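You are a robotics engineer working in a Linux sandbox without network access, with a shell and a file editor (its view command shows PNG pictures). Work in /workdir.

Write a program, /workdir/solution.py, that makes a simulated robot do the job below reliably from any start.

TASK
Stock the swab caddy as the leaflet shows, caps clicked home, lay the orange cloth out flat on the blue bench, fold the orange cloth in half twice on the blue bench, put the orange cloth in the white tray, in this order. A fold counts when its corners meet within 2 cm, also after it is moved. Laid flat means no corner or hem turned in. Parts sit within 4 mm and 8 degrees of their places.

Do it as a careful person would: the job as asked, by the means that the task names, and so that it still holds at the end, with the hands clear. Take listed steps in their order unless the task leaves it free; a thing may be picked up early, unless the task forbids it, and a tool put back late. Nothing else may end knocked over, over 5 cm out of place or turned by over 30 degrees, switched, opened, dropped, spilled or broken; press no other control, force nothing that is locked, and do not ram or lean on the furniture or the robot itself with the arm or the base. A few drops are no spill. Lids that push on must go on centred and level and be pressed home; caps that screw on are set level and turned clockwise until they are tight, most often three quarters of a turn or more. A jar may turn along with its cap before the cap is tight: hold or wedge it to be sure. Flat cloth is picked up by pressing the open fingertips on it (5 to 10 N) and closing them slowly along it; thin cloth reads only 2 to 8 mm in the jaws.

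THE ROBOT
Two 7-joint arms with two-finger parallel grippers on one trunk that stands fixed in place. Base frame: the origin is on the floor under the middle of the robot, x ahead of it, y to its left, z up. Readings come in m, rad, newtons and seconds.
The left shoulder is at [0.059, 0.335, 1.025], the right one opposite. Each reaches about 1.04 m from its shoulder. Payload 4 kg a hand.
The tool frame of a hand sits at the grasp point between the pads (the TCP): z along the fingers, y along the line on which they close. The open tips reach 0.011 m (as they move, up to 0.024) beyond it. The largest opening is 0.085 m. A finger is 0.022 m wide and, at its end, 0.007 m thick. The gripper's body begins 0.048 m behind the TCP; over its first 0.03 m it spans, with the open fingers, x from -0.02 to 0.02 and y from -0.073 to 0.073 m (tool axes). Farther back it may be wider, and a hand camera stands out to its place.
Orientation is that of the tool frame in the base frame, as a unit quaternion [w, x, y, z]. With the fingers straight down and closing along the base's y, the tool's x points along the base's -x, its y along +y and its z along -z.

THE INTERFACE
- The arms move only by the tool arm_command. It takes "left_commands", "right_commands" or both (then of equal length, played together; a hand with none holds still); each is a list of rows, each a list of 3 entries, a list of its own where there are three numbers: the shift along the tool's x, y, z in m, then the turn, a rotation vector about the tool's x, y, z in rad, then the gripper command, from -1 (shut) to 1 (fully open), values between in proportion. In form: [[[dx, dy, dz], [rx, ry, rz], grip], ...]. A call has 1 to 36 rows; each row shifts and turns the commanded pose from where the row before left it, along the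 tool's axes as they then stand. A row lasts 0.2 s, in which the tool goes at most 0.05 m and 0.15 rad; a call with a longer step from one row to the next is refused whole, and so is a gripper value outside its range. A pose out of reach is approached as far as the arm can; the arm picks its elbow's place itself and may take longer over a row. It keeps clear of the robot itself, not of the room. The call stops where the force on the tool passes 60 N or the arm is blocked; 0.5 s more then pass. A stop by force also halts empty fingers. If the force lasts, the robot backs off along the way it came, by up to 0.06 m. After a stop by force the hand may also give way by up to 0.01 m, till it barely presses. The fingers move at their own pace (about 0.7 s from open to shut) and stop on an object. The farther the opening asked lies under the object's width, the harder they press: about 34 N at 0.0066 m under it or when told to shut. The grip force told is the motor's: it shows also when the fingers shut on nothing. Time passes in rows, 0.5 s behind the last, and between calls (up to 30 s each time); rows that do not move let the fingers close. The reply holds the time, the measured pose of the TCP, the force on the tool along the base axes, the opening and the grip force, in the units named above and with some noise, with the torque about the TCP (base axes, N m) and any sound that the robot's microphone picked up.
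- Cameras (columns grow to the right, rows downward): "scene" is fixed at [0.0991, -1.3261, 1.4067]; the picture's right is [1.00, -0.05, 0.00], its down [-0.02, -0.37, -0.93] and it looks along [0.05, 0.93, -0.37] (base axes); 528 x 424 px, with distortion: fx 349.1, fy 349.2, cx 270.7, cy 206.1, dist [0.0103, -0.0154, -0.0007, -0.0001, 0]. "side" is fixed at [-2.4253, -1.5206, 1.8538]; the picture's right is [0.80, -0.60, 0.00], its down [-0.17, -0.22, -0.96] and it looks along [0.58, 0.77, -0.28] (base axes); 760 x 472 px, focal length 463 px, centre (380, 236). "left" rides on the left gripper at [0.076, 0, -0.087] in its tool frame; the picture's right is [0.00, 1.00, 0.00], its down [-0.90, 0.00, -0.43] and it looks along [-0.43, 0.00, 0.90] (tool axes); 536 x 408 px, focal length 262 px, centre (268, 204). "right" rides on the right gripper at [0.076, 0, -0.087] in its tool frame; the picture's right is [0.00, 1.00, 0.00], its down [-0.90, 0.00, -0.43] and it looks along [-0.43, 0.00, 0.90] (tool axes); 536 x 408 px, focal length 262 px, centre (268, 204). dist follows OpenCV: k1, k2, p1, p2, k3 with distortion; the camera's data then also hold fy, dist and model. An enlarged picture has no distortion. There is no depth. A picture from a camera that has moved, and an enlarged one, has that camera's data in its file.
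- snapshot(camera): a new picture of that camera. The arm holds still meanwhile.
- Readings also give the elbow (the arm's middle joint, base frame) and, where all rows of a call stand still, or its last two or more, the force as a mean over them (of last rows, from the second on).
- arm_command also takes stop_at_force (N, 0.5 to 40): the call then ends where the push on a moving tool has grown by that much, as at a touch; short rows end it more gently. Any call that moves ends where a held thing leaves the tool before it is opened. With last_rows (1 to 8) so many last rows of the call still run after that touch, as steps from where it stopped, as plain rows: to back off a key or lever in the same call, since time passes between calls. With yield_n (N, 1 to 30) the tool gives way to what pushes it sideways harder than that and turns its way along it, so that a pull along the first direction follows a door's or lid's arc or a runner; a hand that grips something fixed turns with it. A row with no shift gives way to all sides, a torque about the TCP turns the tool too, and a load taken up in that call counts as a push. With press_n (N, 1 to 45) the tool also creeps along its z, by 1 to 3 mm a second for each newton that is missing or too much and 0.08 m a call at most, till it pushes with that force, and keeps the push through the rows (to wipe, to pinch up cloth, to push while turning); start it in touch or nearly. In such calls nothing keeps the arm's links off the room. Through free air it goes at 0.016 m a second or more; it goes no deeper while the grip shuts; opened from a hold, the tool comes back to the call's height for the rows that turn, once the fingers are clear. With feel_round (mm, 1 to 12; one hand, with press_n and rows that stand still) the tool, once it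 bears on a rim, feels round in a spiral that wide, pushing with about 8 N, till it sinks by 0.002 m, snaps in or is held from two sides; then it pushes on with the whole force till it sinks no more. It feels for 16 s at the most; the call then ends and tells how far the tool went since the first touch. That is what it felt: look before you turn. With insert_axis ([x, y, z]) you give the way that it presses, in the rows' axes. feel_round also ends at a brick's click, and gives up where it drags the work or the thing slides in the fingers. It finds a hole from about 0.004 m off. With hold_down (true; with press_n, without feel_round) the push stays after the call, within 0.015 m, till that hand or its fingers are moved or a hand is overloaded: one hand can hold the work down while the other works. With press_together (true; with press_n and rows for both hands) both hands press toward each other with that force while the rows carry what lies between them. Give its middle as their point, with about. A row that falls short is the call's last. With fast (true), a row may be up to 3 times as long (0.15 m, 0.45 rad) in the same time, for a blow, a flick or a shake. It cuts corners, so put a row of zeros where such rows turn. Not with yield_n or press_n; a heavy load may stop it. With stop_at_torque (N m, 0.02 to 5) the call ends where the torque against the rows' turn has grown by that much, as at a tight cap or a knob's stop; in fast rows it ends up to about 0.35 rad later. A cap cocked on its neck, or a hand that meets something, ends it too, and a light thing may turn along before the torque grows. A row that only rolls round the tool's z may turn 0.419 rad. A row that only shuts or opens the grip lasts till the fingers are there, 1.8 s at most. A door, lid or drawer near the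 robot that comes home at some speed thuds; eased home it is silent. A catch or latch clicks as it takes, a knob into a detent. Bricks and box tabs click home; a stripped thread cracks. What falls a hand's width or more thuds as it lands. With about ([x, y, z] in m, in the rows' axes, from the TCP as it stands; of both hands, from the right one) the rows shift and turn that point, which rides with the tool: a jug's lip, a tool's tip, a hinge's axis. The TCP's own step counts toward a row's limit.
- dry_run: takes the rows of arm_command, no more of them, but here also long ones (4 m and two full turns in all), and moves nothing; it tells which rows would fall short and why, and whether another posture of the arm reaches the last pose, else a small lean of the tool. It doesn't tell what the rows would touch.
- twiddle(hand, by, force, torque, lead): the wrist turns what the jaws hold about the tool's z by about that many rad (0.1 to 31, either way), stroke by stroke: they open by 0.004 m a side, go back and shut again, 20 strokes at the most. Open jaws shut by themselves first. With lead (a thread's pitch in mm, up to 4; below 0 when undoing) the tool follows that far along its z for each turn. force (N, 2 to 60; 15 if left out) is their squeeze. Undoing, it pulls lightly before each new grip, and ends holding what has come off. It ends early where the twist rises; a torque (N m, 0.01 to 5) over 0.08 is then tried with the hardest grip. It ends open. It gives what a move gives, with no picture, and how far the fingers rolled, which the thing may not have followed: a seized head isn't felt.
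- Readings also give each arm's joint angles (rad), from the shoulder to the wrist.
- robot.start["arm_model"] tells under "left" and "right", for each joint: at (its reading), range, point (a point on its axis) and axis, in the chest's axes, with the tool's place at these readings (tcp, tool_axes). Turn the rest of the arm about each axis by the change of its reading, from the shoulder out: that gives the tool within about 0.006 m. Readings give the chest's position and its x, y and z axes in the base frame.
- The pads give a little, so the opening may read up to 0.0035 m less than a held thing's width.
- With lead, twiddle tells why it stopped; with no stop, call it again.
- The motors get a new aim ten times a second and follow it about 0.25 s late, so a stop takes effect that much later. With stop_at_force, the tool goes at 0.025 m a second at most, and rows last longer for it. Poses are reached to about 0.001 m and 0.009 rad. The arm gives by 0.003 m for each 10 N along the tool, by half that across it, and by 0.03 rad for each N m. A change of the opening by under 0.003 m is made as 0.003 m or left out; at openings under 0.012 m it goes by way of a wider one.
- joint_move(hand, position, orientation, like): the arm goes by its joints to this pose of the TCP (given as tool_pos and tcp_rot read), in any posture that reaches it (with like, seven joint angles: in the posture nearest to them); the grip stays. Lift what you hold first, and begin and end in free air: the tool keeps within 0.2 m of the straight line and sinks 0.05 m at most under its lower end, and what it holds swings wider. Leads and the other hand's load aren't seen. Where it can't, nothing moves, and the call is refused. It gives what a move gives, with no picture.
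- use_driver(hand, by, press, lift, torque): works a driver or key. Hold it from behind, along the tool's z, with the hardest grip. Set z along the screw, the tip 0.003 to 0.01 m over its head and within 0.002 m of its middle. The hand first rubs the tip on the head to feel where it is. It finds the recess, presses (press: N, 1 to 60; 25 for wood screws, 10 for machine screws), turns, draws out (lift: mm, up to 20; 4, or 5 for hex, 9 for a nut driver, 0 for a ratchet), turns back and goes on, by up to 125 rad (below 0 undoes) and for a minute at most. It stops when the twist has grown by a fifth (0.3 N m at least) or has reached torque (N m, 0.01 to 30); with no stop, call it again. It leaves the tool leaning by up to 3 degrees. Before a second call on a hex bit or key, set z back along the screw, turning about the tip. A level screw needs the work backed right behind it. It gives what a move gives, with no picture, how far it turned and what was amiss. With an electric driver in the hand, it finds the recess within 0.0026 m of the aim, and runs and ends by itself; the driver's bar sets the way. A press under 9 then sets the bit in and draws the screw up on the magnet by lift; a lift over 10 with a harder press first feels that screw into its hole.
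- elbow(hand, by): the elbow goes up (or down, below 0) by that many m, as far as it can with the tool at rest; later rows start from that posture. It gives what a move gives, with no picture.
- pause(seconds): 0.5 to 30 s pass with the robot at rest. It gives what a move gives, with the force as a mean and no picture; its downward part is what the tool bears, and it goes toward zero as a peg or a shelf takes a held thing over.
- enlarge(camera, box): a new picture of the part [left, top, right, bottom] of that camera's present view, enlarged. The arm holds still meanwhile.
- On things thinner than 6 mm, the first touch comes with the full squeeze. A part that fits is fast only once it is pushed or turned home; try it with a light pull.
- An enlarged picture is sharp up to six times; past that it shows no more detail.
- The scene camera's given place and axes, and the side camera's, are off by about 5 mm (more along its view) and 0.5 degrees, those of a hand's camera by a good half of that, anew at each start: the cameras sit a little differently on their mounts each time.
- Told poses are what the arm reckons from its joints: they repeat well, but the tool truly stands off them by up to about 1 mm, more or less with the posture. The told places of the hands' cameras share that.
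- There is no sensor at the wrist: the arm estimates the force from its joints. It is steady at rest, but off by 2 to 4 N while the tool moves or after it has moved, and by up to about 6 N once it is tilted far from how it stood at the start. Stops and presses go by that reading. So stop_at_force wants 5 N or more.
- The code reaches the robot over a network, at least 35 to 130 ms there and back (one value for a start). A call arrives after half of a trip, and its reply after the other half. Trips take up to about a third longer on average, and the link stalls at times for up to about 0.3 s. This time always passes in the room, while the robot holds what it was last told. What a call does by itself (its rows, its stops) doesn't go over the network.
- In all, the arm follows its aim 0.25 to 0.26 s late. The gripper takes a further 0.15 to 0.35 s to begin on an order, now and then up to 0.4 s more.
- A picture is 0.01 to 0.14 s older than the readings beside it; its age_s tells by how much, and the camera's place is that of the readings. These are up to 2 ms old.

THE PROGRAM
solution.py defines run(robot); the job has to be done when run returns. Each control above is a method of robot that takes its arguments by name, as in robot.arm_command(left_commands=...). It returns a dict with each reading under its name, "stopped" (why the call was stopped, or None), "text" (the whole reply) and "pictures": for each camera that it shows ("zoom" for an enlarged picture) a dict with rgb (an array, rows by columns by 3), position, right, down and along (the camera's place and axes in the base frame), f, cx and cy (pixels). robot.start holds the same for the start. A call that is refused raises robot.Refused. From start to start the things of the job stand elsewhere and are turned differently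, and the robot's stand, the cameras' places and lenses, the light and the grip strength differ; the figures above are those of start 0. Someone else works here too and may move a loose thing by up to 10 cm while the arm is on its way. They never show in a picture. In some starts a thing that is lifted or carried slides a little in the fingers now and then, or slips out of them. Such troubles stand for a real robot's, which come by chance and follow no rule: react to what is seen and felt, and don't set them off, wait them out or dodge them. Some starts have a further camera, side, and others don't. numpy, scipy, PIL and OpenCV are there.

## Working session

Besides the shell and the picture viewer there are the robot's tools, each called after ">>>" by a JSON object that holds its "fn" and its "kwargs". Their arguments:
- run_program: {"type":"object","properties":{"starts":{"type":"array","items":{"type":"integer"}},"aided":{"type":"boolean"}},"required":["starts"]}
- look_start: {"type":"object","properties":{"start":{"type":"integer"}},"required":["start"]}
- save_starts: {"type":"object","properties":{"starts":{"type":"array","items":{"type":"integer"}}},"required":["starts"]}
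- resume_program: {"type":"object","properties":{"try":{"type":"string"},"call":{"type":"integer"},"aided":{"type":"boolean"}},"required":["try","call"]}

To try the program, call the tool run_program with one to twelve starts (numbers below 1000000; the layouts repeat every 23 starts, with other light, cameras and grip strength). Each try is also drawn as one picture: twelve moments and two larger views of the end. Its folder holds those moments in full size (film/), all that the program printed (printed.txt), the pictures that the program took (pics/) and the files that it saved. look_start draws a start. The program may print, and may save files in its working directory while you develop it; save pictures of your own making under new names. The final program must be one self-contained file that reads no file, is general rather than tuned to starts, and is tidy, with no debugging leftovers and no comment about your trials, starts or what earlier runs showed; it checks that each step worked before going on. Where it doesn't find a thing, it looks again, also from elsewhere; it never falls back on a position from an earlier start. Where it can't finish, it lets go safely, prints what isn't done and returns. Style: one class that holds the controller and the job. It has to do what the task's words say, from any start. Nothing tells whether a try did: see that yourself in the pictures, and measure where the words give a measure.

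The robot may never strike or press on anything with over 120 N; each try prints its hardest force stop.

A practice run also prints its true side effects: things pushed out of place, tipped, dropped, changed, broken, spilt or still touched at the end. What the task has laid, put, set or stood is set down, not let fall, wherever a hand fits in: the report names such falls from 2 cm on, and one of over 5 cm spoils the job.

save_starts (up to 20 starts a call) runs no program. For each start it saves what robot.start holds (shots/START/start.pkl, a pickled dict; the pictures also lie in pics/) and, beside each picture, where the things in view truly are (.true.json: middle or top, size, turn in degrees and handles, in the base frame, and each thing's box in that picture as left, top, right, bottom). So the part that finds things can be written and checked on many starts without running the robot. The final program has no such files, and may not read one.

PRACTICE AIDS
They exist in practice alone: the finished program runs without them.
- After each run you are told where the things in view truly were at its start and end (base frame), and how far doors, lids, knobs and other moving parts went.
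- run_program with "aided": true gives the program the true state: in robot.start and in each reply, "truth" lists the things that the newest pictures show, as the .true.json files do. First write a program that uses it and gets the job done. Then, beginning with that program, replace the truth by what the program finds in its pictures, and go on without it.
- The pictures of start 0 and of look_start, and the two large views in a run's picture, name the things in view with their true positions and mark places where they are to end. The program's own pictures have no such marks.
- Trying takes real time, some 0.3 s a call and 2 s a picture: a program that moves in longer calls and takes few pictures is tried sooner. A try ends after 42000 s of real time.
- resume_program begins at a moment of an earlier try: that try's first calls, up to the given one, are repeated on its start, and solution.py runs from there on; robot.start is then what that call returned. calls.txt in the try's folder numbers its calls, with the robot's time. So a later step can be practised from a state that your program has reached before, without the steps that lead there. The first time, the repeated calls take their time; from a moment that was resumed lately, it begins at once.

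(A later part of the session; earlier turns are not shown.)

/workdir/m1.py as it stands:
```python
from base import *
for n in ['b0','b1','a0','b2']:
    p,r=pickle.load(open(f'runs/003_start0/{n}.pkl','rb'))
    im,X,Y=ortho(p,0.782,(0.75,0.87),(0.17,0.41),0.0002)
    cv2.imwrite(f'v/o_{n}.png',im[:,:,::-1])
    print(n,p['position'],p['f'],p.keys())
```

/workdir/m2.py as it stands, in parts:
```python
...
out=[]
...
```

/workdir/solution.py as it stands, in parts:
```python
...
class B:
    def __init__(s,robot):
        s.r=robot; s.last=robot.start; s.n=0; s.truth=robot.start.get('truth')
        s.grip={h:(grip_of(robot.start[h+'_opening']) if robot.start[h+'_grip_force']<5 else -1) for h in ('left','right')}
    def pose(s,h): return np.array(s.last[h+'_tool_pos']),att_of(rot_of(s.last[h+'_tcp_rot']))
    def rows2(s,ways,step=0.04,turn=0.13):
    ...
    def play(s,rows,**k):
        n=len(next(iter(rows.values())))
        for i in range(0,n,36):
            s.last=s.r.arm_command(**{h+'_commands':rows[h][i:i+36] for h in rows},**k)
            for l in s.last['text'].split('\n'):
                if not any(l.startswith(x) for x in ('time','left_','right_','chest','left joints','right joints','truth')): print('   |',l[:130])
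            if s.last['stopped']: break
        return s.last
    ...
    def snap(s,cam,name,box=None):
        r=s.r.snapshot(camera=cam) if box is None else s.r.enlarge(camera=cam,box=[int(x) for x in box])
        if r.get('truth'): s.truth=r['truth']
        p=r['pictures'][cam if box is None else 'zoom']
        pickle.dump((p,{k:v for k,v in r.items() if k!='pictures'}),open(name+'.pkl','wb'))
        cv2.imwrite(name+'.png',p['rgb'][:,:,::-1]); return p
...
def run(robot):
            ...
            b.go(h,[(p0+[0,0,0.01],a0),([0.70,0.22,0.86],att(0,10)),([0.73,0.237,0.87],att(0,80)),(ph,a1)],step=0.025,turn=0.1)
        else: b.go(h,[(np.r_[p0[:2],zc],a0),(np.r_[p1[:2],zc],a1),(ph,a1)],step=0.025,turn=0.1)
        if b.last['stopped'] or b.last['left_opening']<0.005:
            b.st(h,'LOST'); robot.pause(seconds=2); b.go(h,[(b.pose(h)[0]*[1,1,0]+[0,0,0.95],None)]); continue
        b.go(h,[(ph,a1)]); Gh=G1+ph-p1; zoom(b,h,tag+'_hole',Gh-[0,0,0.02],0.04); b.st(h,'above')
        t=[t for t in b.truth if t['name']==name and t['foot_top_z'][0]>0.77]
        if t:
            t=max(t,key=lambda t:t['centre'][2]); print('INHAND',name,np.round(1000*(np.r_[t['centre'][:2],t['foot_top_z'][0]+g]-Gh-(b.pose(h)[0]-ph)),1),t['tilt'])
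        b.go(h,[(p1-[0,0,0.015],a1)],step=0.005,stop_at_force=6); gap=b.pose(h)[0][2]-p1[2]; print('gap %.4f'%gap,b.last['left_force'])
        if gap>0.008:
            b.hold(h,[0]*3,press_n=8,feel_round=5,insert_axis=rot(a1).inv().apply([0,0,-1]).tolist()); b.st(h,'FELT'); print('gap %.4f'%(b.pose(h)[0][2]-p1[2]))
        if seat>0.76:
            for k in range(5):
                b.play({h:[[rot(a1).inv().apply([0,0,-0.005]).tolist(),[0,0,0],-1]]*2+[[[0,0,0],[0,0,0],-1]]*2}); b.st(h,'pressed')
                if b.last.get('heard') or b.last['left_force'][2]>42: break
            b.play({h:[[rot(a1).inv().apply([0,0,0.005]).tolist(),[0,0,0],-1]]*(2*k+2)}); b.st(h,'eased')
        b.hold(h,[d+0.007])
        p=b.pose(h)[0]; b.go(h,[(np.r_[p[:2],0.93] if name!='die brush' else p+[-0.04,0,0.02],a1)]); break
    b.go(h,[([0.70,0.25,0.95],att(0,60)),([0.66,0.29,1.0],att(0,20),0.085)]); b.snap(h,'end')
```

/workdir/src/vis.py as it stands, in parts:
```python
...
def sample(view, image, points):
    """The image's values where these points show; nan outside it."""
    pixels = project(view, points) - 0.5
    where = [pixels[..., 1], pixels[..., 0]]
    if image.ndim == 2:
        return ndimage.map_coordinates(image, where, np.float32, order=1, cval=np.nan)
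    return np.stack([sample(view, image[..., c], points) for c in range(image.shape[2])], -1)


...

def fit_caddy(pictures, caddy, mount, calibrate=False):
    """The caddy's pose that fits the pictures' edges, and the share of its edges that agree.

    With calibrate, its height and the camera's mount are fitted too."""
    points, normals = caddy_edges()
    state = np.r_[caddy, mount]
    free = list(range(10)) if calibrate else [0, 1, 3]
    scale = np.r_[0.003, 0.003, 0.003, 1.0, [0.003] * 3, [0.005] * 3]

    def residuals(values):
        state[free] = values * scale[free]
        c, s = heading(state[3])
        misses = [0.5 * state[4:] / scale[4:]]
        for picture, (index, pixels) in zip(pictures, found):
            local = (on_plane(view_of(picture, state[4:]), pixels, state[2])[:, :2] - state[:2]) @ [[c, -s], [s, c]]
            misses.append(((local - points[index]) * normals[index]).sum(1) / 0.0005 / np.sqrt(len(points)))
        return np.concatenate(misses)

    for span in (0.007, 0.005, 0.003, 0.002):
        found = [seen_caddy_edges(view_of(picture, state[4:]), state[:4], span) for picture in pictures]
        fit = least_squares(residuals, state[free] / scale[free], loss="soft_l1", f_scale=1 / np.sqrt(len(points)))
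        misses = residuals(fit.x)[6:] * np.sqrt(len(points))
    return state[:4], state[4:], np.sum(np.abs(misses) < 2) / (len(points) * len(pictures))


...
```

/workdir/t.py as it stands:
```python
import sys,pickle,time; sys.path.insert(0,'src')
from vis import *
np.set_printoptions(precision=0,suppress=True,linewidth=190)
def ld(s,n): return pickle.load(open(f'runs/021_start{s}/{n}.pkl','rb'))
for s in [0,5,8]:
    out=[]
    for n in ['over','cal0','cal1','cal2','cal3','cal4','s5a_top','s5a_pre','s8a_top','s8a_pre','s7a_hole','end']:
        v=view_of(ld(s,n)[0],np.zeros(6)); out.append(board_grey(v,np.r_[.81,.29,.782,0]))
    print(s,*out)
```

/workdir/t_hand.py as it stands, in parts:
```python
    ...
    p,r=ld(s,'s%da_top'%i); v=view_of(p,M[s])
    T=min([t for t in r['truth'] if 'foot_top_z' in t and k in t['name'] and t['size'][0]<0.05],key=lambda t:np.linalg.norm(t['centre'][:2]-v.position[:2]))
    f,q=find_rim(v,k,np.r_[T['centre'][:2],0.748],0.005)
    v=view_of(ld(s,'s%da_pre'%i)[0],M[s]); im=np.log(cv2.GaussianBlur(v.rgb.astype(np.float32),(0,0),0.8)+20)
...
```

```bash
mkdir -p /workdir/old && cd /workdir && mv e[0-9]*.py m1.py m2.py t_cal*.py t_hand.py t_sur.py t.py old/ && mv src/vis.py old/vis.py && cat > src/1_geometry.py <<'E'
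"""Stocks the swab caddy, lays the orange cloth flat, folds it twice and puts it in the tray."""
from types import SimpleNamespace

import cv2
import numpy as np
from scipy import ndimage
from scipy.optimize import least_squares
from scipy.spatial.transform import Rotation

HANDS = ("left", "right")
SIDE = {"left": 1.0, "right": -1.0}
UP = np.array([0.0, 0.0, 1.0])
FINGERS_DOWN = Rotation.from_euler("x", np.pi)
ELBOW_UP = [-0.1, 0.5, -0.6, 1.4, 0.3, 1.1, -0.5]
WRIST_BEHIND_TCP = 0.3095
WRIST_REACH = 0.722
CAMERA_IN_TOOL = np.array([0.076, 0.0, -0.087])
CAMERA_PITCH = 25.5
FULL_OPENING = 0.085
TOUCH_FORCE = 6.0


class Unfinished(Exception):
    """A step that could not be completed."""


# ---------------------------------------------------------------- geometry

def heading(degrees):
    angle = np.radians(degrees)
    return np.stack([np.cos(angle), np.sin(angle)], -1)


def bearing(vector):
    return float(np.degrees(np.arctan2(vector[1], vector[0])))


def length(vector):
    return np.linalg.norm(vector, axis=-1)


def unit(vector):
    return vector / (length(vector)[..., None] + 1e-12)


def at_height(xy, z):
    xy = np.asarray(xy, float)[..., :2]
    return np.concatenate([xy, np.broadcast_to(z, xy.shape[:-1])[..., None]], -1)


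def grid(xs, ys):
    return np.stack(np.meshgrid(xs, ys, indexing="ij"), -1).reshape(-1, 2)


def ramp(value, low, high):
    return np.clip((value - low) / (high - low), 0.0, 1.0)


def attitude(spin, lean=0.0, toward=None):
    """A hand's attitude: its spin about the vertical and the lean of its fingers along x and y, in degrees."""
    return np.r_[spin, lean * heading(spin if toward is None else toward)]


def rotation_of(angles):
    lean = Rotation.from_rotvec([angles[2], -angles[1], 0.0], degrees=True)
    return lean * Rotation.from_euler("z", angles[0], degrees=True) * FINGERS_DOWN


def attitude_of(rotation):
    fingers = rotation.apply(UP)
    lean = np.degrees(np.arctan2(length(fingers[:2]), -fingers[2])) * heading(bearing(fingers))
    upright = Rotation.from_rotvec([lean[1], -lean[0], 0.0], degrees=True).inv() * rotation
    return np.r_[bearing(upright.apply([1.0, 0.0, 0.0])), lean]


def overreach(hand, position, angles):
    """By how much this pose lies beyond the arm's reach; below zero if it is within."""
    wrist = position - WRIST_BEHIND_TCP * rotation_of(angles).apply(UP)
    return length(wrist - [0.059, 0.335 * SIDE[hand], 1.025]) - WRIST_REACH


def fingertip_depth(opening):
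    """How far the fingertips stand beyond the TCP at this opening."""
    return np.sqrt(0.0575 ** 2 - (opening / 2 - 0.0057) ** 2) - 0.033


def hand_points(opening):
    """Points on the fingers, the gripper's body and its camera, in the tool frame."""
    half, tip = opening / 2, fingertip_depth(opening)
    profile = np.array([(0.011, half + 0.0075, tip), (0.011, half + 0.0075, tip - 0.018),
                        (0.011, half + 0.014, tip - 0.022), (0.0135, half + 0.016, tip - 0.037),
                        (0.0135, half + 0.031, tip - 0.048), (0.02, 0.069, -0.068), (0.02, 0.069, -0.09)])
    points = []
    for x, y, z in np.linspace(profile[:-1], profile[1:], 4).reshape(-1, 3):
        ys = np.linspace(half if z > tip - 0.045 else 0.0, y, 3)
        points.append(at_height(grid([-x, 0.0, x], np.r_[ys, -ys]), z))
    for z in np.arange(-0.07, -0.32, -0.025):
        points.append(at_height((0.04 if z > -0.14 else 0.05) * heading(np.arange(0, 360, 30)), z))
    for z in (-0.11, -0.077):
        points.append(at_height(grid([0.056, 0.076, 0.096], np.linspace(-0.045, 0.045, 5)), z))
    return np.concatenate(points)


def clearance(points, obstacles):
    """The least distance of these points from upright cylinders, given as rows of x, y, radius and top."""
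    beside = length(points[:, None, :2] - obstacles[:, :2]) - obstacles[:, 2]
    return np.maximum(beside, points[:, 2:] - obstacles[:, 3]).min()


def viewpoint(target, angles, distance, row):
    """The TCP position from which a hand's camera sees the target at this distance and picture row."""
    pitch = np.radians(CAMERA_PITCH) + np.arctan((row - 204) / 262)
    return target - rotation_of(angles).apply(CAMERA_IN_TOOL + distance * np.array([-np.sin(pitch), 0, np.cos(pitch)]))


# ---------------------------------------------------------------- pictures

def view_of(picture, mount):
    """A picture with its camera's place, corrected by the shift and turn of the camera on its mount."""
    axes = np.array([picture["right"], picture["down"], picture["along"]], float).T
    return SimpleNamespace(
        picture=picture, rgb=picture["rgb"], f=picture["f"], centre=np.array([picture["cx"], picture["cy"]]),
        position=np.array(picture["position"]) + axes @ mount[:3],
        axes=axes @ Rotation.from_rotvec(mount[3:]).as_matrix())


def project(view, points):
    local = (np.asarray(points) - view.position) @ view.axes
    return view.centre + view.f * local[..., :2] / np.maximum(local[..., 2:], 1e-3)


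def on_plane(view, pixels, z):
    rays = at_height((np.asarray(pixels, float) - view.centre) / view.f, 1.0) @ view.axes.T
    return view.position + rays * ((z - view.position[2]) / rays[..., 2])[..., None]


def sample(view, image, points):
    """The image's values where these points show; nan outside it."""
    if image.ndim == 3:
        return np.stack([sample(view, image[..., c], points) for c in range(image.shape[2])], -1)
    pixels = project(view, points) - 0.5
    return ndimage.map_coordinates(image, [pixels[..., 1], pixels[..., 0]], np.float32, order=1, cval=np.nan)


def above_fingers(view):
    """A mask of the picture's rows that the hand's own fingers never cover."""
    rows = (np.arange(view.rgb.shape[0]) - view.centre[1]) / view.f < 0.12
    return np.repeat(rows[:, None], view.rgb.shape[1], 1)

E
cat > src/2_caddy.py <<'E'

# ---------------------------------------------------------------- the caddy and its parts

# The caddy in its own frame: x to its back, y to its left, origin in the middle of its top.
CADDY_HALF = (0.038, 0.098)
CADDY_HEIGHT = 0.034
HOLE_DEPTH = 0.028
HOLES = {
    "spray": (0.0, 0.068, 0.0192),
    "left tube": (0.014, 0.016, 0.0096),
    "right tube": (0.014, -0.030, 0.0096),
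    "torch": (0.014, -0.076, 0.011),
    "vial": (-0.021, -0.007, 0.011),
    "brush": (-0.022, -0.053, 0.0073),
}
BOARD_MIDDLE = (-0.1, 0.0)
BOARD_HALF = (0.15, 0.125)
BOARD_THICKNESS = 0.008

# Each part along its axis, from its foot up. grasp and width: where it is held and how wide it is there;
# seat and mouth: the heights over the hole's floor at which its foot ends and enters; holder: the height of
# the fixture it stands in; rims and arcs: (height, radius) of the circles seen whole and half from above;
# bands: (from, to, radius, colour, whether its upper end shows that colour).
PARTS = {
    "spray": SimpleNamespace(
        length=0.102, grasp=0.062, width=0.036, seat=0.0, mouth=HOLE_DEPTH, holder=0.0,
        rims=[(0.074, 0.018), (0.079, 0.016), (0.079, 0.011), (0.1, 0.007)], arcs=[(0.002, 0.018)],
        bands=[(0.0, 0.082, 0.018, "white", True)]),
    "cap": SimpleNamespace(
        length=0.029, grasp=0.020, width=0.027, seat=0.078, mouth=0.102, holder=0.0,
        rims=[(0.0285, 0.0134)], arcs=[(0.0, 0.0134)],
        bands=[(0.0, 0.029, 0.0134, "blue", True)]),
    "brush": SimpleNamespace(
        length=0.101, grasp=0.062, width=0.013, seat=0.0, mouth=HOLE_DEPTH, holder=0.0,
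        rims=[], arcs=[],
        bands=[(0.0, 0.070, 0.0065, "green", False), (0.082, 0.101, 0.006, "white", True)]),
    "swab": SimpleNamespace(
        length=0.076, grasp=0.068, width=0.018, seat=0.019, mouth=0.075, holder=0.05,
        rims=[(0.076, 0.0089)], arcs=[(0.056, 0.009)],
        bands=[(0.056, 0.076, 0.009, "red", True)]),
    "vial": SimpleNamespace(
        length=0.056, grasp=0.050, width=0.023, seat=0.0, mouth=HOLE_DEPTH, holder=0.0,
        rims=[(0.0555, 0.0114)], arcs=[(0.045, 0.0114), (0.001, 0.010)],
        bands=[(0.0, 0.044, 0.010, "purple", False), (0.045, 0.056, 0.0114, "white", True)]),
    "torch": SimpleNamespace(
        length=0.085, grasp=0.074, width=0.027, seat=0.0, mouth=HOLE_DEPTH, holder=0.0,
        rims=[(0.084, 0.0134), (0.085, 0.0112)], arcs=[(0.001, 0.010)],
        bands=[(0.0, 0.084, 0.011, "black", False), (0.085, 0.085, 0.011, "white", True)]),
    "tube": SimpleNamespace(
        length=0.075, grasp=0.063, width=0.017, seat=0.0, mouth=HOLE_DEPTH, holder=0.02,
        rims=[(0.075, 0.0084), (0.075, 0.0066)], arcs=[(0.052, 0.0087)],
        bands=[(0.052, 0.068, 0.0087, "white", False)]),
}
LEAFLET = [("tube", "left tube"), ("tube", "right tube"), ("swab", "left tube"), ("swab", "right tube"),
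           ("spray", "spray"), ("cap", "spray"), ("torch", "torch"), ("vial", "vial"), ("brush", "brush")]


def from_caddy(caddy, points):
    """Points of the caddy's top in the base frame; caddy is its x, y, z and yaw in degrees."""
    c, s = heading(caddy[3])
    return at_height(np.asarray(points, float)[..., :2] @ [[c, s], [-s, c]] + caddy[:2], caddy[2])


def to_caddy(caddy, points):
    c, s = heading(caddy[3])
    return (points[..., :2] - caddy[:2]) @ [[c, -s], [s, c]]


def on_ground(caddy, points):
    """These points set down on the caddy's board, or on the bench beside it."""
    beside = (np.abs(to_caddy(caddy, points) - BOARD_MIDDLE) > BOARD_HALF).any(-1)
    return at_height(points, caddy[2] - CADDY_HEIGHT - BOARD_THICKNESS * beside)


def yellow_mask(rgb):
    r, g, b = np.moveaxis(rgb.astype(np.float32) + 1, -1, 0)
    return (np.minimum(r, g) - b > 0.25 * np.maximum(r, g)) & (g > 0.76 * r) & (r > 0.8 * g) & (g > 90)


def caddy_edges():
    """Points on the edges of the caddy's top, and the way out of the yellow at each."""
    points, normals = [], []
    for axis in (0, 1):
        along = np.eye(2)[1 - axis]
        for normal in (np.eye(2)[axis], -np.eye(2)[axis]):
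            for t in np.arange(0.012 - CADDY_HALF[1 - axis], CADDY_HALF[1 - axis] - 0.01, 0.004):
                points.append(normal * CADDY_HALF[axis] + along * t)
                normals.append(normal)
            for t in (-0.004, 0.0, 0.004):
                points.append(HOLES["brush"][:2] + normal * HOLES["brush"][2] + along * t)
                normals.append(-normal)
    ring = heading(np.arange(0, 360, 15))
    for name, (x, y, radius) in HOLES.items():
        if name != "brush":
            points.extend([x, y] + radius * ring)
            normals.extend(-ring)
    return np.array(points), np.array(normals)


def rough_caddy(view, heights):
    """The caddy's pose from the yellow patch that has its shape at one of these heights, or None."""
    mask = yellow_mask(view.rgb)
    labels, count = ndimage.label(cv2.morphologyEx(np.uint8(mask), cv2.MORPH_CLOSE, np.ones((5, 5))))
    points, normals = caddy_edges()
    shifts = at_height(grid(*[np.arange(-0.014, 0.0141, 0.002)] * 2)[:, None], 0.0)
    best_score, best = 0.3, None
    for label in np.flatnonzero(np.bincount(labels.ravel())[1:] > 500) + 1:
        rows, columns = np.nonzero(labels == label)
        bright = mask * view.rgb[..., :2].sum(-1, dtype=np.float32)
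        top = cv2.GaussianBlur(ramp(bright / np.percentile(bright[rows, columns] + 1, 70), 0.7, 0.95), (0, 0), 1.0)
        for z in heights:
            middle, (a, b), angle = cv2.minAreaRect(np.float32(on_plane(view, np.c_[columns, rows] + 0.5, z)[:, :2]))
            if abs(max(a, b) - 2 * CADDY_HALF[1]) > 0.02 or abs(min(a, b) - 2 * CADDY_HALF[0]) > 0.04:
                continue
            for yaw in angle + 90 * (a > b) + grid([0, 180], np.arange(-4, 5, 2)).sum(1):
                pose = np.r_[middle, z, (yaw + 180) % 360 - 180]
                inner, outer = (sample(view, top, from_caddy(pose, points + k * normals) + shifts)
                                for k in (-0.0025, 0.0025))
                scores = np.nan_to_num(inner - outer).mean(1)
                if scores.max() > best_score:
                    best_score, best = scores.max(), pose + np.r_[shifts[scores.argmax(), 0], 0]
    return best


def seen_caddy_edges(view, caddy, span):
    """Where the caddy's edges show in the picture: their indices and pixels."""
    points, normals = caddy_edges()
    steps = np.linspace(-span, span, 25)
    lines = from_caddy(caddy, points[:, None] + steps[:, None] * normals[:, None])
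    colours = sample(view, view.rgb, lines)
    inner = sample(view, np.float32(yellow_mask(view.rgb)), lines[:, 0]) > 0.9
    change = length(colours - colours[:, :3].mean(1, keepdims=True))
    slope = ndimage.gaussian_filter1d(np.nan_to_num(change), 1.5, axis=1, order=1, mode="nearest")
    slope *= np.exp(-0.5 * (steps / span) ** 2)
    weight = np.maximum(slope - 0.7 * slope.max(1, keepdims=True), 0) + 1e-9
    offset = weight @ steps / weight.sum(1)
    good = inner & np.isfinite(change).all(1) & (np.nan_to_num(change).max(1) > 25) & (np.abs(offset) < 0.8 * span)
    return np.flatnonzero(good), project(view, from_caddy(caddy, points + offset[:, None] * normals))[good]


def fit_caddy(pictures, caddy, mount, fit_mount=False, fit_height=False):
    """The caddy's pose and the camera's mount that fit the pictures best, and the share of edges that agree."""
    points, normals = caddy_edges()
    state = np.r_[caddy, mount]
    free = np.r_[True, True, fit_height, True, [fit_mount] * 6]
    scale = np.r_[0.003, 0.003, 0.003, 1.0, [0.003] * 3, [0.005] * 3]
    tolerance = 0.0005 * np.sqrt(len(points))

    def residuals(values):
        state[free] = values * scale[free]
        misses = [0.4 * state[4:] / scale[4:]]
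        for picture, (index, pixels) in zip(pictures, found):
            local = to_caddy(state, on_plane(view_of(picture, state[4:]), pixels, state[2]))
            misses.append(((local - points[index]) * normals[index]).sum(1) / tolerance)
        return np.concatenate(misses)

    for span in (0.007, 0.005, 0.003, 0.002):
        found = [seen_caddy_edges(view_of(picture, state[4:]), state[:4], span) for picture in pictures]
        fit = least_squares(residuals, state[free] / scale[free], loss="soft_l1", f_scale=0.0005 / tolerance)
        misses = residuals(fit.x)[6:] * tolerance
    return state[:4], state[4:], np.sum(np.abs(misses) < 0.001) / (len(points) * len(pictures))


def board_grey(view, caddy):
    """The colour of the grey board in front of the caddy."""
    spots = from_caddy(caddy, grid(np.arange(-0.23, -0.06, 0.005), np.arange(-0.1, 0.1, 0.005)))
    return np.nanmedian(sample(view, view.rgb, spots - CADDY_HEIGHT * UP), 0)


def colour_maps(view, grey):
    """How well each pixel fits each colour name, given the colour that the board has in the picture."""
    r, g, b = np.moveaxis(cv2.GaussianBlur(np.float32(view.rgb), (0, 0), 0.7) / np.float32(grey) + 0.02, -1, 0)
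    top, warm = np.maximum(np.maximum(r, g), b), np.minimum(r, g)
    lit = ramp(top, 0.2, 0.35)
    return {
        "white": ramp(warm + 1.5 * np.clip(warm - b, -0.05, 0.2), 1.15, 1.4) * ramp(b / r, 0.62, 0.72),
        "black": ramp(top, 0.7, 0.5),
        "red": ramp((r - g) / r, 0.2, 0.4) * ramp((g - b) / r, 0.2, 0.1) * ramp((r - b) / r, 0.1, 0.3) * lit,
        "blue": ramp((b - r) / b, 0.48, 0.62) * ramp((b - g) / b, 0.15, 0.28) * lit,
        "purple": ramp((np.minimum(r, b) - g) / top, 0.05, 0.15) * ramp(b / r, 0.9, 1.1) * lit,
        "green": ramp((g - np.maximum(r, b)) / g, 0.1, 0.25) * lit,
    }


def colour_scores(views, kind, feet, axes):
    """How well the pictures show this part's colours inside its outline and not outside, for each trial pose."""
    def mean(colour, points):
        return np.nan_to_num(sample(view, view.maps[colour], np.array(points))).mean(0)

    total, weights = 0.0, 0.0
    for view in views:
        sight = unit(view.position - feet - PARTS[kind].grasp * axes)
        across = unit(np.cross(axes, sight + 1e-4))
        facing, upward = np.cross(across, axes), np.cross(sight, across)
        cosine = (axes * sight).sum(-1)
        for low, high, radius, colour, shows in PARTS[kind].bands:
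            side_area = 2 * radius * (high - low) * length(np.cross(axes, sight))
            end_area = np.pi * radius ** 2 * np.maximum(cosine, 0) * shows
            side = mean(colour, [feet + t * axes + radius * (c * across + s * facing)
                                 for t in low + (high - low) * np.array([0.1, 0.5, 0.9])
                                 for c, s in heading([45, 90, 135])])
            end = mean(colour, [feet + high * axes + 0.8 * radius * (c * across + s * facing)
                                for c, s in heading(np.arange(0, 360, 45))]) if shows else 0.0
            outside = mean(colour, [feet + t * axes + radius * (c * across - s * np.sign(cosine)[:, None] * facing)
                                    + 0.003 * (c * across + s * upward)
                                    for t, first in ((high, 0), (low, 180))
                                    for c, s in heading(first + np.arange(0, 181, 45))])
            area = side_area + end_area + 1e-9
            total = total + np.sqrt(area) * ((side * side_area + end * end_area) / area - outside)
            weights = weights + np.sqrt(area)
    return total / weights


def find_part(views, kind, spots, lying):
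    """The pose, upright or lying on one of these spots, in which this kind of part fits the pictures best."""
    part = PARTS[kind]
    bands = part.bands[:1] if lying else part.bands
    middle = lying * (bands[0][0] + bands[0][1]) / 2
    spots = spots + lying * part.width / 2 * UP
    presence = sum(np.nan_to_num(sample(view, view.maps[colour], spots + (not lying) * (low + high) / 2 * UP))
                   for view in views for low, high, _, colour, _ in bands)
    spots = spots[np.argsort(-presence, kind="stable")[:300 if lying else 1500]]
    axes = at_height(heading(np.arange(0, 360, 15)), 0.0) if lying else UP[None]
    feet, axes = (spots[:, None] - middle * axes).reshape(-1, 3), np.tile(axes, (len(spots), 1))
    scores = colour_scores(views, kind, feet, axes)
    ticks = np.arange(-2, 3)
    dx, dy, turn = (t.ravel() for t in np.meshgrid(ticks, ticks, ticks if lying else [0]))
    for step in (0.002, 0.001):
        keep = np.argsort(-scores)[:8]
        centres = (feet[keep] + middle * axes[keep])[:, None] + step * np.c_[dx, dy, 0 * dx]
        axes = unit(axes[keep][:, None] + (30 * step * turn)[:, None] * np.cross(UP, axes[keep])[:, None])
        feet, axes = (centres - middle * axes).reshape(-1, 3), axes.reshape(-1, 3)
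        scores = colour_scores(views, kind, feet, axes)
    best = scores > scores.max() - 0.01
    best &= (length(feet - feet[scores.argmax()]) < 0.01) & (axes @ axes[scores.argmax()] > 0.95)
    return SimpleNamespace(kind=kind, foot=feet[best].mean(0), axis=unit(axes[best].mean(0)), lying=lying,
                           score=scores.max())


def blank_out(view, kind, foot, axis):
    """Clears a part that has been identified from the picture's colour maps."""
    part = PARTS[kind]
    across = unit(np.cross(axis, [0.6, 0.8, 0.001]))
    ring = heading(np.arange(0, 360, 30)) @ np.array([across, np.cross(axis, across)])
    ends = [foot + t * axis + (part.width / 2 + 0.003) * ring for t in (part.bands[0][0] - 0.003, part.length + 0.003)]
    for image in view.maps.values():
        cv2.fillConvexPoly(image, cv2.convexHull(np.int32(project(view, np.concatenate(ends)))), 0)


def circle_contrast(view, circles, feet, axes, angles):
    """How clearly these circles of a nearly upright part stand out in the picture, for each trial pose."""
    image = np.log(cv2.GaussianBlur(np.float32(view.rgb), (0, 0), 0.8) + 20)
    ring = at_height(heading(angles), 0.0)
    ring = ring - (axes @ ring.T)[..., None] * UP
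    score = 0.0
    for height, radius in circles:
        centres = (feet + height * axes)[:, None]
        inner, outer = (sample(view, image, centres + (radius + k) * ring) for k in (-0.0005, 0.0005))
        score = score + np.sqrt(length(np.nan_to_num(inner - outer))).mean(1) / len(circles)
    return score


def find_rim(view, kind, foot, span):
    """An upright part's foot from the circles at its top, and how clearly they stand out."""
    usual = None
    for reach, step in ((span, 0.0007), (0.0007, 0.00015)):
        feet = foot + at_height(grid(*[np.arange(-reach, reach + 1e-6, step)] * 2), 0.0)
        scores = circle_contrast(view, PARTS[kind].rims, feet, UP[None], np.arange(0, 360, 10))
        foot, usual = feet[scores.argmax()], usual or np.median(scores)
    return foot, scores.max() - usual


def find_held(view, kind, foot, forward):
    """The foot and axis of a part that hangs upright in the fingers, which let it shift and tip along forward."""
    part = PARTS[kind]
    top, _ = find_rim(view, kind, foot, 0.006)
    top = top + part.length * UP
    tips = np.radians(np.arange(-15, 15.1, 0.25))
    axes = np.outer(np.sin(tips), forward) + np.outer(np.cos(tips), UP)
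    scores = circle_contrast(view, part.arcs, top - part.length * axes, axes, bearing(forward) + np.arange(-50, 51, 5))
    axis = axes[np.argmax(scores - 0.5 * np.abs(tips))]
    return top - part.length * axis, axis

E
cat > src/4_robot.py <<'E'

class Job:
    """The controller of both arms and the job that they do."""

    def __init__(self, robot):
        self.robot = robot
        self.state = robot.start
        self.opening = {hand: FULL_OPENING for hand in HANDS}
        self.mount = {hand: np.zeros(6) for hand in HANDS}
        self.caddy = None
        self.grey = None
        self.bench = None
        self.loose = []
        self.holders = []
        self.stocked = []

    # ------------------------------------------------------------ moving

    def pose(self, hand):
        w, x, y, z = self.state[hand + "_tcp_rot"]
        return np.array(self.state[hand + "_tool_pos"]), attitude_of(Rotation.from_quat([x, y, z, w]))

    def row(self, hand, shift=(0, 0, 0), turn=(0, 0, 0)):
        grip = float(np.clip(2 * self.opening[hand] / FULL_OPENING - 1, -1, 1))
        return [[float(value) for value in shift], [float(value) for value in turn], grip]

    def play(self, rows, **options):
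        """Plays the rows of one or both hands; False if the call was stopped."""
        for first in range(0, len(next(iter(rows.values()))), 36):
            commands = {hand + "_commands": rows[hand][first:first + 36] for hand in rows}
            self.state = self.robot.arm_command(**commands, **options)
            if self.state["stopped"]:
                return False
        return True

    def move_both(self, *stages, step=0.04, **options):
        """Moves through stages, each of which gives some hands a position and an attitude."""
        poses = {hand: self.pose(hand) for stage in stages for hand in stage}
        rows = {hand: [] for hand in poses}
        for stage in stages:
            goals = {**poses, **stage}
            count = max(max(length(np.subtract(goals[hand][0], poses[hand][0])) / step,
                            length(goals[hand][1] - poses[hand][1]) / min(7.5, 250 * step), 1) for hand in poses)
            count = int(np.ceil(count))
            for hand in poses:
                shift = np.subtract(goals[hand][0], poses[hand][0]) / count
                turns = [rotation_of(angles) for angles in np.linspace(poses[hand][1], goals[hand][1], count + 1)]
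                rows[hand] += [self.row(hand, before.inv().apply(shift), (before.inv() * after).as_rotvec())
                               for before, after in zip(turns, turns[1:])]
            poses = goals
        return self.play(rows, **options)

    def move(self, hand, *poses, **options):
        return self.move_both(*[{hand: pose} for pose in poses], **options)

    def shift(self, hand, offset, **options):
        position, angles = self.pose(hand)
        return self.move(hand, (position + offset, angles), **options)

    def feel(self, hand, position, angles, force=TOUCH_FORCE):
        """Moves slowly toward a pose; False if the hand met something on the way."""
        return self.move(hand, (position, angles), step=0.005, stop_at_force=force)

    def travel(self, hand, position, angles, over):
        """Goes to a pose by way of a height that clears whatever stands on the bench."""
        here, now = self.pose(hand)
        way = [(at_height(here, over), now)] if here[2] < over - 0.005 else []
        way += [(at_height(position, over), angles)] if position[2] < over - 0.005 else []
        return self.move(hand, *way, (position, angles))

    def set_opening(self, hands, opening):
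        self.opening.update({hand: opening for hand in hands})
        self.play({hand: [self.row(hand)] for hand in hands})

    def get_ready(self, hand):
        """Brings the hand before its shoulder, camera outward, in a posture that is free to turn both ways."""
        x, y, z, w = rotation_of(attitude(0, 10)).as_quat()
        self.state = self.robot.joint_move(hand=hand, position=[0.52, 0.28 * SIDE[hand], 1.02],
                                           orientation=[float(value) for value in (w, x, y, z)], like=ELBOW_UP)

    # ------------------------------------------------------------ looking

    def look(self, hand, target=None, radius=None):
        """A picture from the hand at rest, enlarged around the target if there is one."""
        self.state = self.robot.pause(seconds=0.5)
        if target is None:
            return view_of(self.robot.snapshot(camera=hand)["pictures"][hand], self.mount[hand])
        position, angles = self.pose(hand)
        local = rotation_of(angles).inv().apply(target - position) - CAMERA_IN_TOOL
        c, s = heading(CAMERA_PITCH)
        depth = local @ [-s, 0, c]
        half = np.clip(262 * radius / depth, 34, 204) * np.array([536 / 408, 1])
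        middle = np.clip([268, 204] + 262 * np.array([local[1], local @ [-c, 0, -s]]) / depth, half, [536, 408] - half)
        box = [int(round(value)) for value in np.r_[middle - half, middle + half]]
        return view_of(self.robot.enlarge(camera=hand, box=box)["pictures"]["zoom"], self.mount[hand])

E
cat > src/5_stock.py <<'E'
    # ------------------------------------------------------------ finding the caddy and its parts

    def find_caddy(self, hand):
        """Finds the caddy, feels its height and calibrates the hand's camera on its edges."""
        for y in (0.3, 0.05, 0.55):
            self.move(hand, ([0.6, y * SIDE[hand], 1.04], attitude(0, 20)))
            view = self.look(hand)
            self.caddy = rough_caddy(view, np.arange(0.66, 0.9, 0.015))
            if self.caddy is not None:
                break
        else:
            raise Unfinished("the caddy was not found")
        pictures = [view.picture]
        for spin in (80, 0, -80):
            angles = attitude(spin, 22, 0)
            self.move(hand, (viewpoint(self.caddy[:3], angles, 0.27, 120), angles))
            pictures.append(self.look(hand, self.caddy[:3], 0.12).picture)
        self.caddy, self.mount[hand], _ = fit_caddy(pictures, self.caddy, self.mount[hand], True, True)
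        angles = attitude(self.caddy[3], 20)
        edge = rotation_of(angles).apply([-0.011, 0, fingertip_depth(0)])
        spot = from_caddy(self.caddy, [-0.018, 0.028]) - edge
        self.opening[hand] = 0.0
        self.travel(hand, spot + 0.03 * UP, angles, self.caddy[2] + 0.15)
        if self.feel(hand, spot - 0.025 * UP, angles):
            raise Unfinished("the caddy was not felt where it was seen")
        self.caddy[2] = self.pose(hand)[0][2] + edge[2]
        self.caddy, self.mount[hand], _ = fit_caddy(pictures, self.caddy, self.mount[hand], True)
        self.bench = self.caddy[2] - CADDY_HEIGHT - BOARD_THICKNESS
        self.shift(hand, 0.03 * UP)

    def track_caddy(self, view, hand):
        """Corrects the caddy's pose from a picture, and with it what stands on its board; False if it is unclear."""
        caddy, _, share = fit_caddy([view.picture], self.caddy, self.mount[hand])
        if share < 0.3:
            rough = rough_caddy(view, [self.caddy[2]])
            if rough is not None:
                caddy, _, share = fit_caddy([view.picture], rough, self.mount[hand])
        if share < 0.3:
            return False
        for thing in self.loose:
            thing.foot = at_height(from_caddy(caddy, to_caddy(self.caddy, thing.foot)), thing.foot[2])
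        self.caddy = caddy
        return True

    def seat(self, kind, hole):
        """Where a part's foot is once it is home."""
        return from_caddy(self.caddy, HOLES[hole]) + (PARTS[kind].seat - HOLE_DEPTH) * UP

    def survey(self, hand, aside=0.0):
        """Looks from three sides for the parts that are not in the caddy yet."""
        middle = from_caddy(self.caddy, BOARD_MIDDLE) + [-0.025, aside, 0]
        self.opening[hand] = FULL_OPENING
        views = []
        for tilt in (0, 25, -25):
            angles = np.array([0.0, 16.0, tilt])
            self.travel(hand, viewpoint(middle, angles, 0.38, 135), angles, self.bench + 0.2)
            views.append(self.look(hand, middle, 0.19))
        if not aside:
            self.track_caddy(views[0], hand)
            self.grey = board_grey(views[0], self.caddy)
        spots = on_ground(self.caddy, middle[:2] + grid(np.arange(-0.16, 0.2, 0.003), np.arange(-0.24, 0.24, 0.003)))
        spots = spots[(np.abs(to_caddy(self.caddy, spots)) > np.add(CADDY_HALF, 0.005)).any(1)]
        for view in views:
            self.tell_colours(view)
            for image in view.maps.values():
                image *= above_fingers(view)
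            for kind, hole in self.stocked:
                blank_out(view, kind, self.seat(kind, hole), UP)
        self.loose = []
        for kind in PARTS:
            for _ in range(sum(step[0] == kind and step not in self.stocked for step in LEAFLET)):
                trials = [find_part(views, kind, spots, lying) for lying in (False, True)]
                thing = max(trials, key=lambda trial: trial.score - 0.1 * trial.lying)
                if thing.score > 0.35:
                    self.loose.append(thing)
                    for view in views:
                        blank_out(view, kind, thing.foot, thing.axis)
        self.holders = self.holders or [(to_caddy(self.caddy, thing.foot), PARTS[thing.kind].holder)
                                        for thing in self.loose if PARTS[thing.kind].holder and not thing.lying]

    def tell_colours(self, view):
        """Gives a picture its colour maps, allowing for its exposure."""
        ground = view.rgb[..., 1][above_fingers(view) & ~yellow_mask(view.rgb)]
        exposure = np.clip(np.median(ground) / self.grey[1], 0.75, 1.1) if len(ground) else 1.0
        view.maps = colour_maps(view, self.grey * exposure)

    def locate(self, hand, kind):
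        """A loose part of this kind: the one last seen, else one found on the board or beside it."""
        for aside in (None, 0.0, -0.25, 0.2):
            if aside is not None:
                self.survey(hand, aside)
            things = [thing for thing in self.loose if thing.kind == kind]
            if things:
                return max(things, key=lambda thing: thing.foot[1])
        raise Unfinished(f"the {kind} was not found")

    def sight(self, hand, thing):
        """Corrects a part's pose from close by; False if it is no longer there."""
        part = PARTS[thing.kind]
        if thing.lying:
            view = self.look(hand, thing.foot + part.length / 2 * thing.axis, part.length / 2 + 0.015)
            self.tell_colours(view)
            middle = thing.foot + sum(part.bands[0][:2]) / 2 * thing.axis
            spots = on_ground(self.caddy, middle[:2] + grid(*[np.arange(-0.01, 0.0101, 0.002)] * 2))
            found = find_part([view], thing.kind, spots, True)
            if found.score < 0.5 or found.axis @ thing.axis < 0.9:
                return False
            thing.foot, thing.axis = found.foot, found.axis
            return True
        view = self.look(hand, thing.foot + part.length * UP, part.width / 2 + 0.016)
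        thing.foot, clarity = find_rim(view, thing.kind, thing.foot, 0.008)
        return clarity > 0.1

    # ------------------------------------------------------------ stocking the caddy

    def obstacles(self, but=None):
        """What stands on the bench, as upright cylinders: rows of x, y, radius and top."""
        ground = self.caddy[2] - CADDY_HEIGHT
        rows = [np.r_[self.caddy[:2], 5.0, ground - 0.008]]
        rows += [np.r_[from_caddy(self.caddy, [0, y])[:2], 0.042, self.caddy[2]] for y in np.linspace(-0.07, 0.07, 5)]
        standing = [(kind, self.seat(kind, hole)) for kind, hole in self.stocked]
        for thing in self.loose:
            part = PARTS[thing.kind]
            if thing is but:
                continue
            if thing.lying:
                rows += [np.r_[(thing.foot + t * thing.axis)[:2], part.width / 2, thing.foot[2] + part.width / 2]
                         for t in np.linspace(0, part.length, 8)]
            else:
                standing.append((thing.kind, thing.foot))
        rows += [np.r_[foot[:2], PARTS[kind].width / 2, foot[2] + PARTS[kind].length] for kind, foot in standing]
        rows += [np.r_[from_caddy(self.caddy, spot)[:2], 0.012, ground + top] for spot, top in self.holders]
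        return np.array(rows)

    def hold_position(self, thing, foot, axis, angles):
        """The TCP position for holding a part that has this foot and axis."""
        part = PARTS[thing.kind]
        beyond = min(0.012, part.width / 2 - 0.0035) if thing.lying else 0.012
        return foot + part.grasp * axis - rotation_of(angles).apply(UP) * (fingertip_depth(part.width) - beyond)

    def room(self, hand, thing, foot, axis, angles, opening, obstacles):
        """How good a hold is, in mm: its clearance as far as that matters, less what it lacks in reach."""
        position = self.hold_position(thing, foot, axis, angles)
        others = obstacles[(length(obstacles[:, :2] - foot[:2]) > 0.006) | (obstacles[:, 2] > 0.03)]
        free = clearance(rotation_of(angles).apply(hand_points(opening)) + position, others)
        beyond = max(overreach(hand, position + rise * UP, angles) for rise in (0.0, 0.03 if thing.lying else 0.12))
        return 1000 * (min(free, 0.004) - 0.004 - 2 * max(beyond, 0.0))

    def plan_transfer(self, hand, thing, seat):
        """The hand's attitudes for taking and for seating a part, or None if no hold is free and within reach."""
        obstacles, width = self.obstacles(thing), PARTS[thing.kind].width
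        spins = self.caddy[3] + np.arange(-90, 91, 10)
        if thing.lying:
            takes = [(lean, bearing(thing.axis), lean - 90) for lean in (80, 70, 60)]
        else:
            takes = [(lean, spin, lean) for lean in (20, 25, 30) for spin in spins]
        puts = {(lean, spin): self.room(hand, thing, seat, UP, attitude(spin, lean), width + 0.007, obstacles)
                for lean in {take[0] for take in takes}
                for spin in (self.caddy[3:] if thing.kind == "brush" else spins)}
        best_value, best = -np.inf, None
        for lean, spin, slant in takes:
            take = self.room(hand, thing, thing.foot, thing.axis, attitude(spin, slant), width + 0.012, obstacles)
            for (put_lean, put_spin), put in puts.items():
                value = take + put - abs(slant) / 3 - abs(put_spin) / 30 - abs(put_spin - spin) / 4 * (not thing.lying)
                if put_lean == lean and min(take, put) > -5 and value > best_value:
                    best_value, best = value, (attitude(spin, slant), attitude(put_spin, lean))
        return best

    def take(self, hand, thing, angles):
        """Comes down on a part in stages, looking again at each, and grips it; False if that failed."""
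        part = PARTS[thing.kind]

        def hold():
            aligned = attitude(bearing(thing.axis), angles[1:] @ heading(angles[0])) if thing.lying else angles
            return self.hold_position(thing, thing.foot, thing.axis, aligned), aligned

        self.opening[hand] = part.width + 0.012
        over = self.bench + 0.16
        position, aligned = hold()
        if thing.lying:
            lookout = attitude(aligned[0], 15, 0)
            self.travel(hand, viewpoint(thing.foot + part.length / 2 * thing.axis, lookout, 0.24, 150), lookout, over)
            rises = [0.04, 0.0]
        else:
            self.travel(hand, at_height(position, over), aligned, over)
            rises = [rise for rise in (part.length - part.grasp + 0.03, 0.0) if position[2] + rise < over - 0.02]
        for rise in rises:
            if not self.sight(hand, thing):
                return False
            position, aligned = hold()
            if thing.lying and rise:
                arrived = self.move(hand, (position + 2 * rise * UP, aligned), (position + rise * UP, aligned))
            else:
                self.move(hand, (at_height(position, self.pose(hand)[0][2]), aligned))
                arrived = self.feel(hand, position + rise * UP, aligned)
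            if not arrived and self.pose(hand)[0][2] > position[2] + 0.006:
                return False
        if not thing.lying:
            if not self.sight(hand, thing):
                return False
            self.move(hand, hold())
        self.set_opening([hand], 0.0)
        return self.holds(hand, thing.kind)

    def holds(self, hand, kind):
        return -0.005 < self.state[hand + "_opening"] - PARTS[kind].width < 0.003

    def carry(self, hand, thing, position, angles):
        """Carries the held part to a pose, no higher than its way needs; False if it was lost."""
        part = PARTS[thing.kind]
        here, now = self.pose(hand)
        obstacles = self.obstacles(thing)
        body = thing.foot - here + np.outer(np.linspace(0, part.length, 6), thing.axis)
        body = rotation_of(now).inv().apply(body)
        ring = at_height(heading(np.arange(0, 360, 45)) * part.width / 2, 0.0)
        points = np.r_[hand_points(part.width), (body[:, None] + ring).reshape(-1, 3)]
        turned = attitude(now[0], 10) if thing.lying else now
        for over in np.arange(max(here[2] + (0.06 if thing.lying else 0.02), position[2]), here[2] + 0.3, 0.005):
            way = np.linspace(np.r_[here[:2], over, turned], np.r_[position[:2], over, angles], 16)
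            if all(clearance(rotation_of(pose[3:]).apply(points) + pose[:3], obstacles) > 0.008 for pose in way):
                break
        self.move(hand, (here + 0.012 * UP, now), (at_height(here, over), turned),
                  (at_height(position, over), angles), (position, angles), step=0.025)
        return not self.state["stopped"] and self.holds(hand, thing.kind)

    def insert(self, hand, thing, hole, angles):
        """Lowers the held part from over its hole till it bears; False if it did not get down to its seat."""
        part = PARTS[thing.kind]
        home = self.hold_position(thing, self.seat(thing.kind, hole), UP, angles)
        if not thing.lying:
            foot = self.seat(thing.kind, hole) + self.pose(hand)[0] - home
            forward = at_height(heading(angles[0]), 0.0)
            seen, axis = find_held(self.look(hand, foot + 0.7 * part.length * UP, 0.035), thing.kind, foot, forward)
            self.held = (seen - foot, axis)
        if not thing.lying:
            self.track_caddy(self.look(hand), hand)
        home = self.hold_position(thing, self.seat(thing.kind, hole), UP, angles)
        for _ in range(2):
            self.move(hand, (at_height(home, self.pose(hand)[0][2]), angles))
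        down = rotation_of(angles).inv().apply(-UP).tolist()
        for force, spiral in ((TOUCH_FORCE, 0), (11, 0), (TOUCH_FORCE, 4), (TOUCH_FORCE, 8)):
            if spiral:
                self.play({hand: [self.row(hand)] * 3}, press_n=8, feel_round=spiral, insert_axis=down)
            if self.pose(hand)[0][2] > home[2] + 0.004:
                self.feel(hand, at_height(self.pose(hand)[0], home[2] - 0.025), self.pose(hand)[1], force)
            if self.pose(hand)[0][2] < home[2] + 0.005:
                return self.holds(hand, thing.kind)
        return False

    def press_home(self, hand):
        """Pushes the held cap straight down, giving way sideways, till it clicks; False if it did not."""
        to_tool = rotation_of(self.pose(hand)[1]).inv()
        pushed, clicked = np.zeros(3), False
        for _ in range(8):
            push = at_height(np.clip(0.0005 * np.array(self.state[hand + "_force"][:2]), -0.003, 0.003), -0.007)
            self.play({hand: [self.row(hand, to_tool.apply(push)), self.row(hand), self.row(hand)]})
            pushed = np.zeros(3) if self.state["stopped"] else pushed + push
            clicked = "snap" in str(self.state.get("heard"))
            if clicked or self.state[hand + "_force"][2] > 48:
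                break
        self.play({hand: [self.row(hand, to_tool.apply(-pushed / 4))] * 4})
        return clicked

    def let_go(self, hand, kind):
        """Opens just enough to free the part and withdraws."""
        self.set_opening([hand], PARTS[kind].width + 0.007)
        position, angles = self.pose(hand)
        back = -0.03 * rotation_of(angles).apply(UP) * (length(angles[1:]) > 45)
        self.move(hand, (position + back + 0.02 * UP, angles), (at_height(position + back, self.bench + 0.18), angles))

    def stock_part(self, hand, kind, hole):
        """One attempt at one step of the leaflet; True if the part ended home."""
        part = PARTS[kind]
        thing = self.locate(hand, kind)
        plan = self.plan_transfer(hand, thing, self.seat(kind, hole))
        if plan is None:
            raise Unfinished(f"the {kind} is out of reach")
        done = self.take(hand, thing, plan[0])
        over_hole = self.seat(kind, hole) + (part.mouth - part.seat + 0.012) * UP
        done = done and self.carry(hand, thing, self.hold_position(thing, over_hole, UP, plan[1]), plan[1])
        done = done and self.insert(hand, thing, hole, plan[1])
        done = done and (not part.seat or self.press_home(hand))
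        self.let_go(hand, kind)
        self.loose = [other for other in self.loose if other is not thing] if done else []
        return done

    def stock_caddy(self):
        hand = "left"
        self.get_ready(hand)
        self.find_caddy(hand)
        for kind, hole in LEAFLET:
            if not any(self.stock_part(hand, kind, hole) for _ in range(4)):
                raise Unfinished(f"the {kind} is not home in the caddy")
            self.stocked.append((kind, hole))

E
cat > src/9_end.py <<'E'
    # ------------------------------------------------------------ the job

    def run(self):
        try:
            self.stock_caddy()
        except Unfinished as reason:
            print("Not done:", reason)
        self.move("left", ([0.6, 0.29, 1.04], attitude(0, 20)))
        self.look("left")


def run(robot):
    Job(robot).run()
E
cat > src/dev.py <<'E'


# ======================= development harness =======================
import pickle as _pk, sys as _sys, time as _time, functools as _ft, traceback as _tb
np.set_printoptions(precision=4, suppress=True, linewidth=200)
_LOG = open('log.txt', 'w', buffering=1)
_STACK = []
def _fmt(v):
    if isinstance(v, SimpleNamespace):
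        if hasattr(v, 'rgb'): return '<view>'
        return '{' + ' '.join(f'{k}={_fmt(x)}' for k, x in vars(v).items()) + '}'
    if isinstance(v, np.ndarray): return np.array2string(v, precision=4).replace('\n', '') if v.size < 13 else f'<{v.shape}>'
    if isinstance(v, (tuple, list)): return '(' + ', '.join(map(_fmt, v)) + ')' if len(v) < 13 else f'<{len(v)} items>'
    if isinstance(v, dict): return '<pic>' if 'rgb' in v else '{' + ' '.join(f'{k}:{_fmt(x)}' for k, x in v.items()) + '}'
    if isinstance(v, (float, np.floating)): return f'{v:.4g}'
    if callable(v): return '<f>'
    return str(v)
def note(*a): print('  ' * len(_STACK) + ' '.join(map(_fmt, a)), file=_LOG)
class _Proxy:
    def __init__(s, robot): s._r = robot; s.start = robot.start; s.Refused = robot.Refused; s.n = DEV.get('first', 0); s.truth = robot.start.get('truth'); s.job = None
    def __getattr__(s, name):
        def call(**k):
            r = getattr(s._r, name)(**k); s.n += 1
            if r.get('truth'): s.truth = r['truth']
            if name in ('snapshot', 'enlarge'):
                p = r['pictures']['zoom' if name == 'enlarge' else k['camera']]; tag = '%04d_%s' % (s.n, _STACK[-1] if _STACK else 'top')
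                _pk.dump(dict(pic=p, truth=r.get('truth'), cam=k['camera'], job={a: b for a, b in vars(s.job).items() if a != 'robot' and a != 'state'}, state={a: b for a, b in s.job.state.items() if a != 'pictures'}), open(tag + '.pkl', 'wb'))
                note('#%d' % s.n, 'pic', tag); DEV.get('on_pic', lambda *a: 0)(s, r)
            elif name != 'pause' and 'time' in r:
                hs = [h for h in HANDS if h + '_commands' in k or k.get('hand') == h]
                note('#%d' % s.n, 't%.1f' % r['time'], *['%s %s F%s op %.4f' % (h[0], r[h + '_tool_pos'], r[h + '_force'], r[h + '_opening']) for h in hs],
                     *['%s=%s' % (a, _fmt(b)) for a, b in k.items() if a in ('stop_at_force', 'press_n', 'feel_round')], ('STOP ' + r['stopped'][:70]) if r['stopped'] else '', ('HEARD ' + str(r['heard'])) if r.get('heard') else '')
            return r
        return call
def _trace(f, name):
    @_ft.wraps(f)
    def g(*a, **k):
        note('>', name, *[x for x in a if not isinstance(x, Job)]); _STACK.append(name)
        try: r = f(*a, **k)
        finally: _STACK.pop()
        note('<', name, r); DEV.get('after_' + name, lambda *a: 0)(r, *a); return r
    return g
def _trace1(f, name):
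    def g(*a, **k):
        r = f(*a, **k); note('=', name, [x for x in a if isinstance(x, (str, bool))], r); return r
    return g
DEV = {}
def _install():
    quiet = {'pose', 'row', 'play', 'move', 'move_both', 'shift', 'feel', 'travel', 'set_opening', 'look', 'seat', 'obstacles', 'hold_position', 'room', 'holds', 'tell_colours', 'run', '__init__'} | DEV.get('quiet', set())
    for n, f in list(vars(Job).items()):
        if callable(f) and n not in quiet: setattr(Job, n, _trace(f, n))
    for n in ['fit_caddy', 'find_part', 'find_rim', 'find_held'] + DEV.get('loud', []): globals()[n] = _trace1(globals()[n], n)
def run(robot):
    _install(); p = _Proxy(robot); job = Job(p); p.job = job
    try: DEV.get('main', Job.run)(job)
    except Exception:
        note(_tb.format_exc()); raise
E
cat > build.sh <<'E'
#!/bin/bash
# build.sh           -> clean solution.py
# build.sh dev [x.py] -> with the logging harness (and an experiment file)
cd /workdir; cat src/[0-9]*.py > src/lib.py
if [ "$1" = dev ]; then cat src/lib.py src/dev.py $2 > solution.py; else cp src/lib.py solution.py; fi
python3 -m py_compile solution.py && wc -l solution.py
E
chmod +x build.sh; cat > x_cad.py <<'E'
def _truth_near(job, kind, foot):
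    T=[t for t in (job.robot.truth or []) if kind in t['name'] and 'foot_top_z' in t and t['size'][0]<0.11 and 'caddy' not in t['name'] and (kind!='spray' or 'cap' not in t['name']) and (kind!='swab' or 'tube' not in t['name'])]
    return min(T,key=lambda t:np.linalg.norm(np.array(t['centre'][:2])-foot[:2])) if T else None
def _sight(r,job,hand,thing):
    t=_truth_near(job,thing.kind,thing.foot)
    if t: note('TRUE sight',thing.kind,((thing.foot+PARTS[thing.kind].length/2*thing.axis)-t['centre'])*1000,t['tilt'],t['yaw'])
def _fc(r,job,hand): note('TRUE caddy',(job.caddy-[.81,.29,.782,0])*[1000,1000,1000,1],job.mount[hand]*1000)
def _tc(r,job,view,hand):
    t=[t for t in job.robot.truth or [] if t['name']=='swab caddy']
    if t: note('TRUE track',(job.caddy[:2]-t[0]['centre'][:2])*1000,job.caddy[3]-t[0]['yaw']-90,t[0]['centre'])
def _pic(s,r):
    if _STACK[-1:]==['insert']:
        p=s.job.pose('left')[0]
        for t in r.get('truth') or []:
            if 'foot_top_z' in t and np.linalg.norm(t['centre'][:2]-p[:2])<0.03 and t['foot_top_z'][0]>0.785: note('TRUE held',t['name'],(t['centre']-p)*1000,t['tilt'])
DEV.update(after_sight=_sight,after_find_caddy=_fc,after_track_caddy=_tc,on_pic=_pic)
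E
./build.sh dev x_cad.py
```

```text
909 solution.py
```

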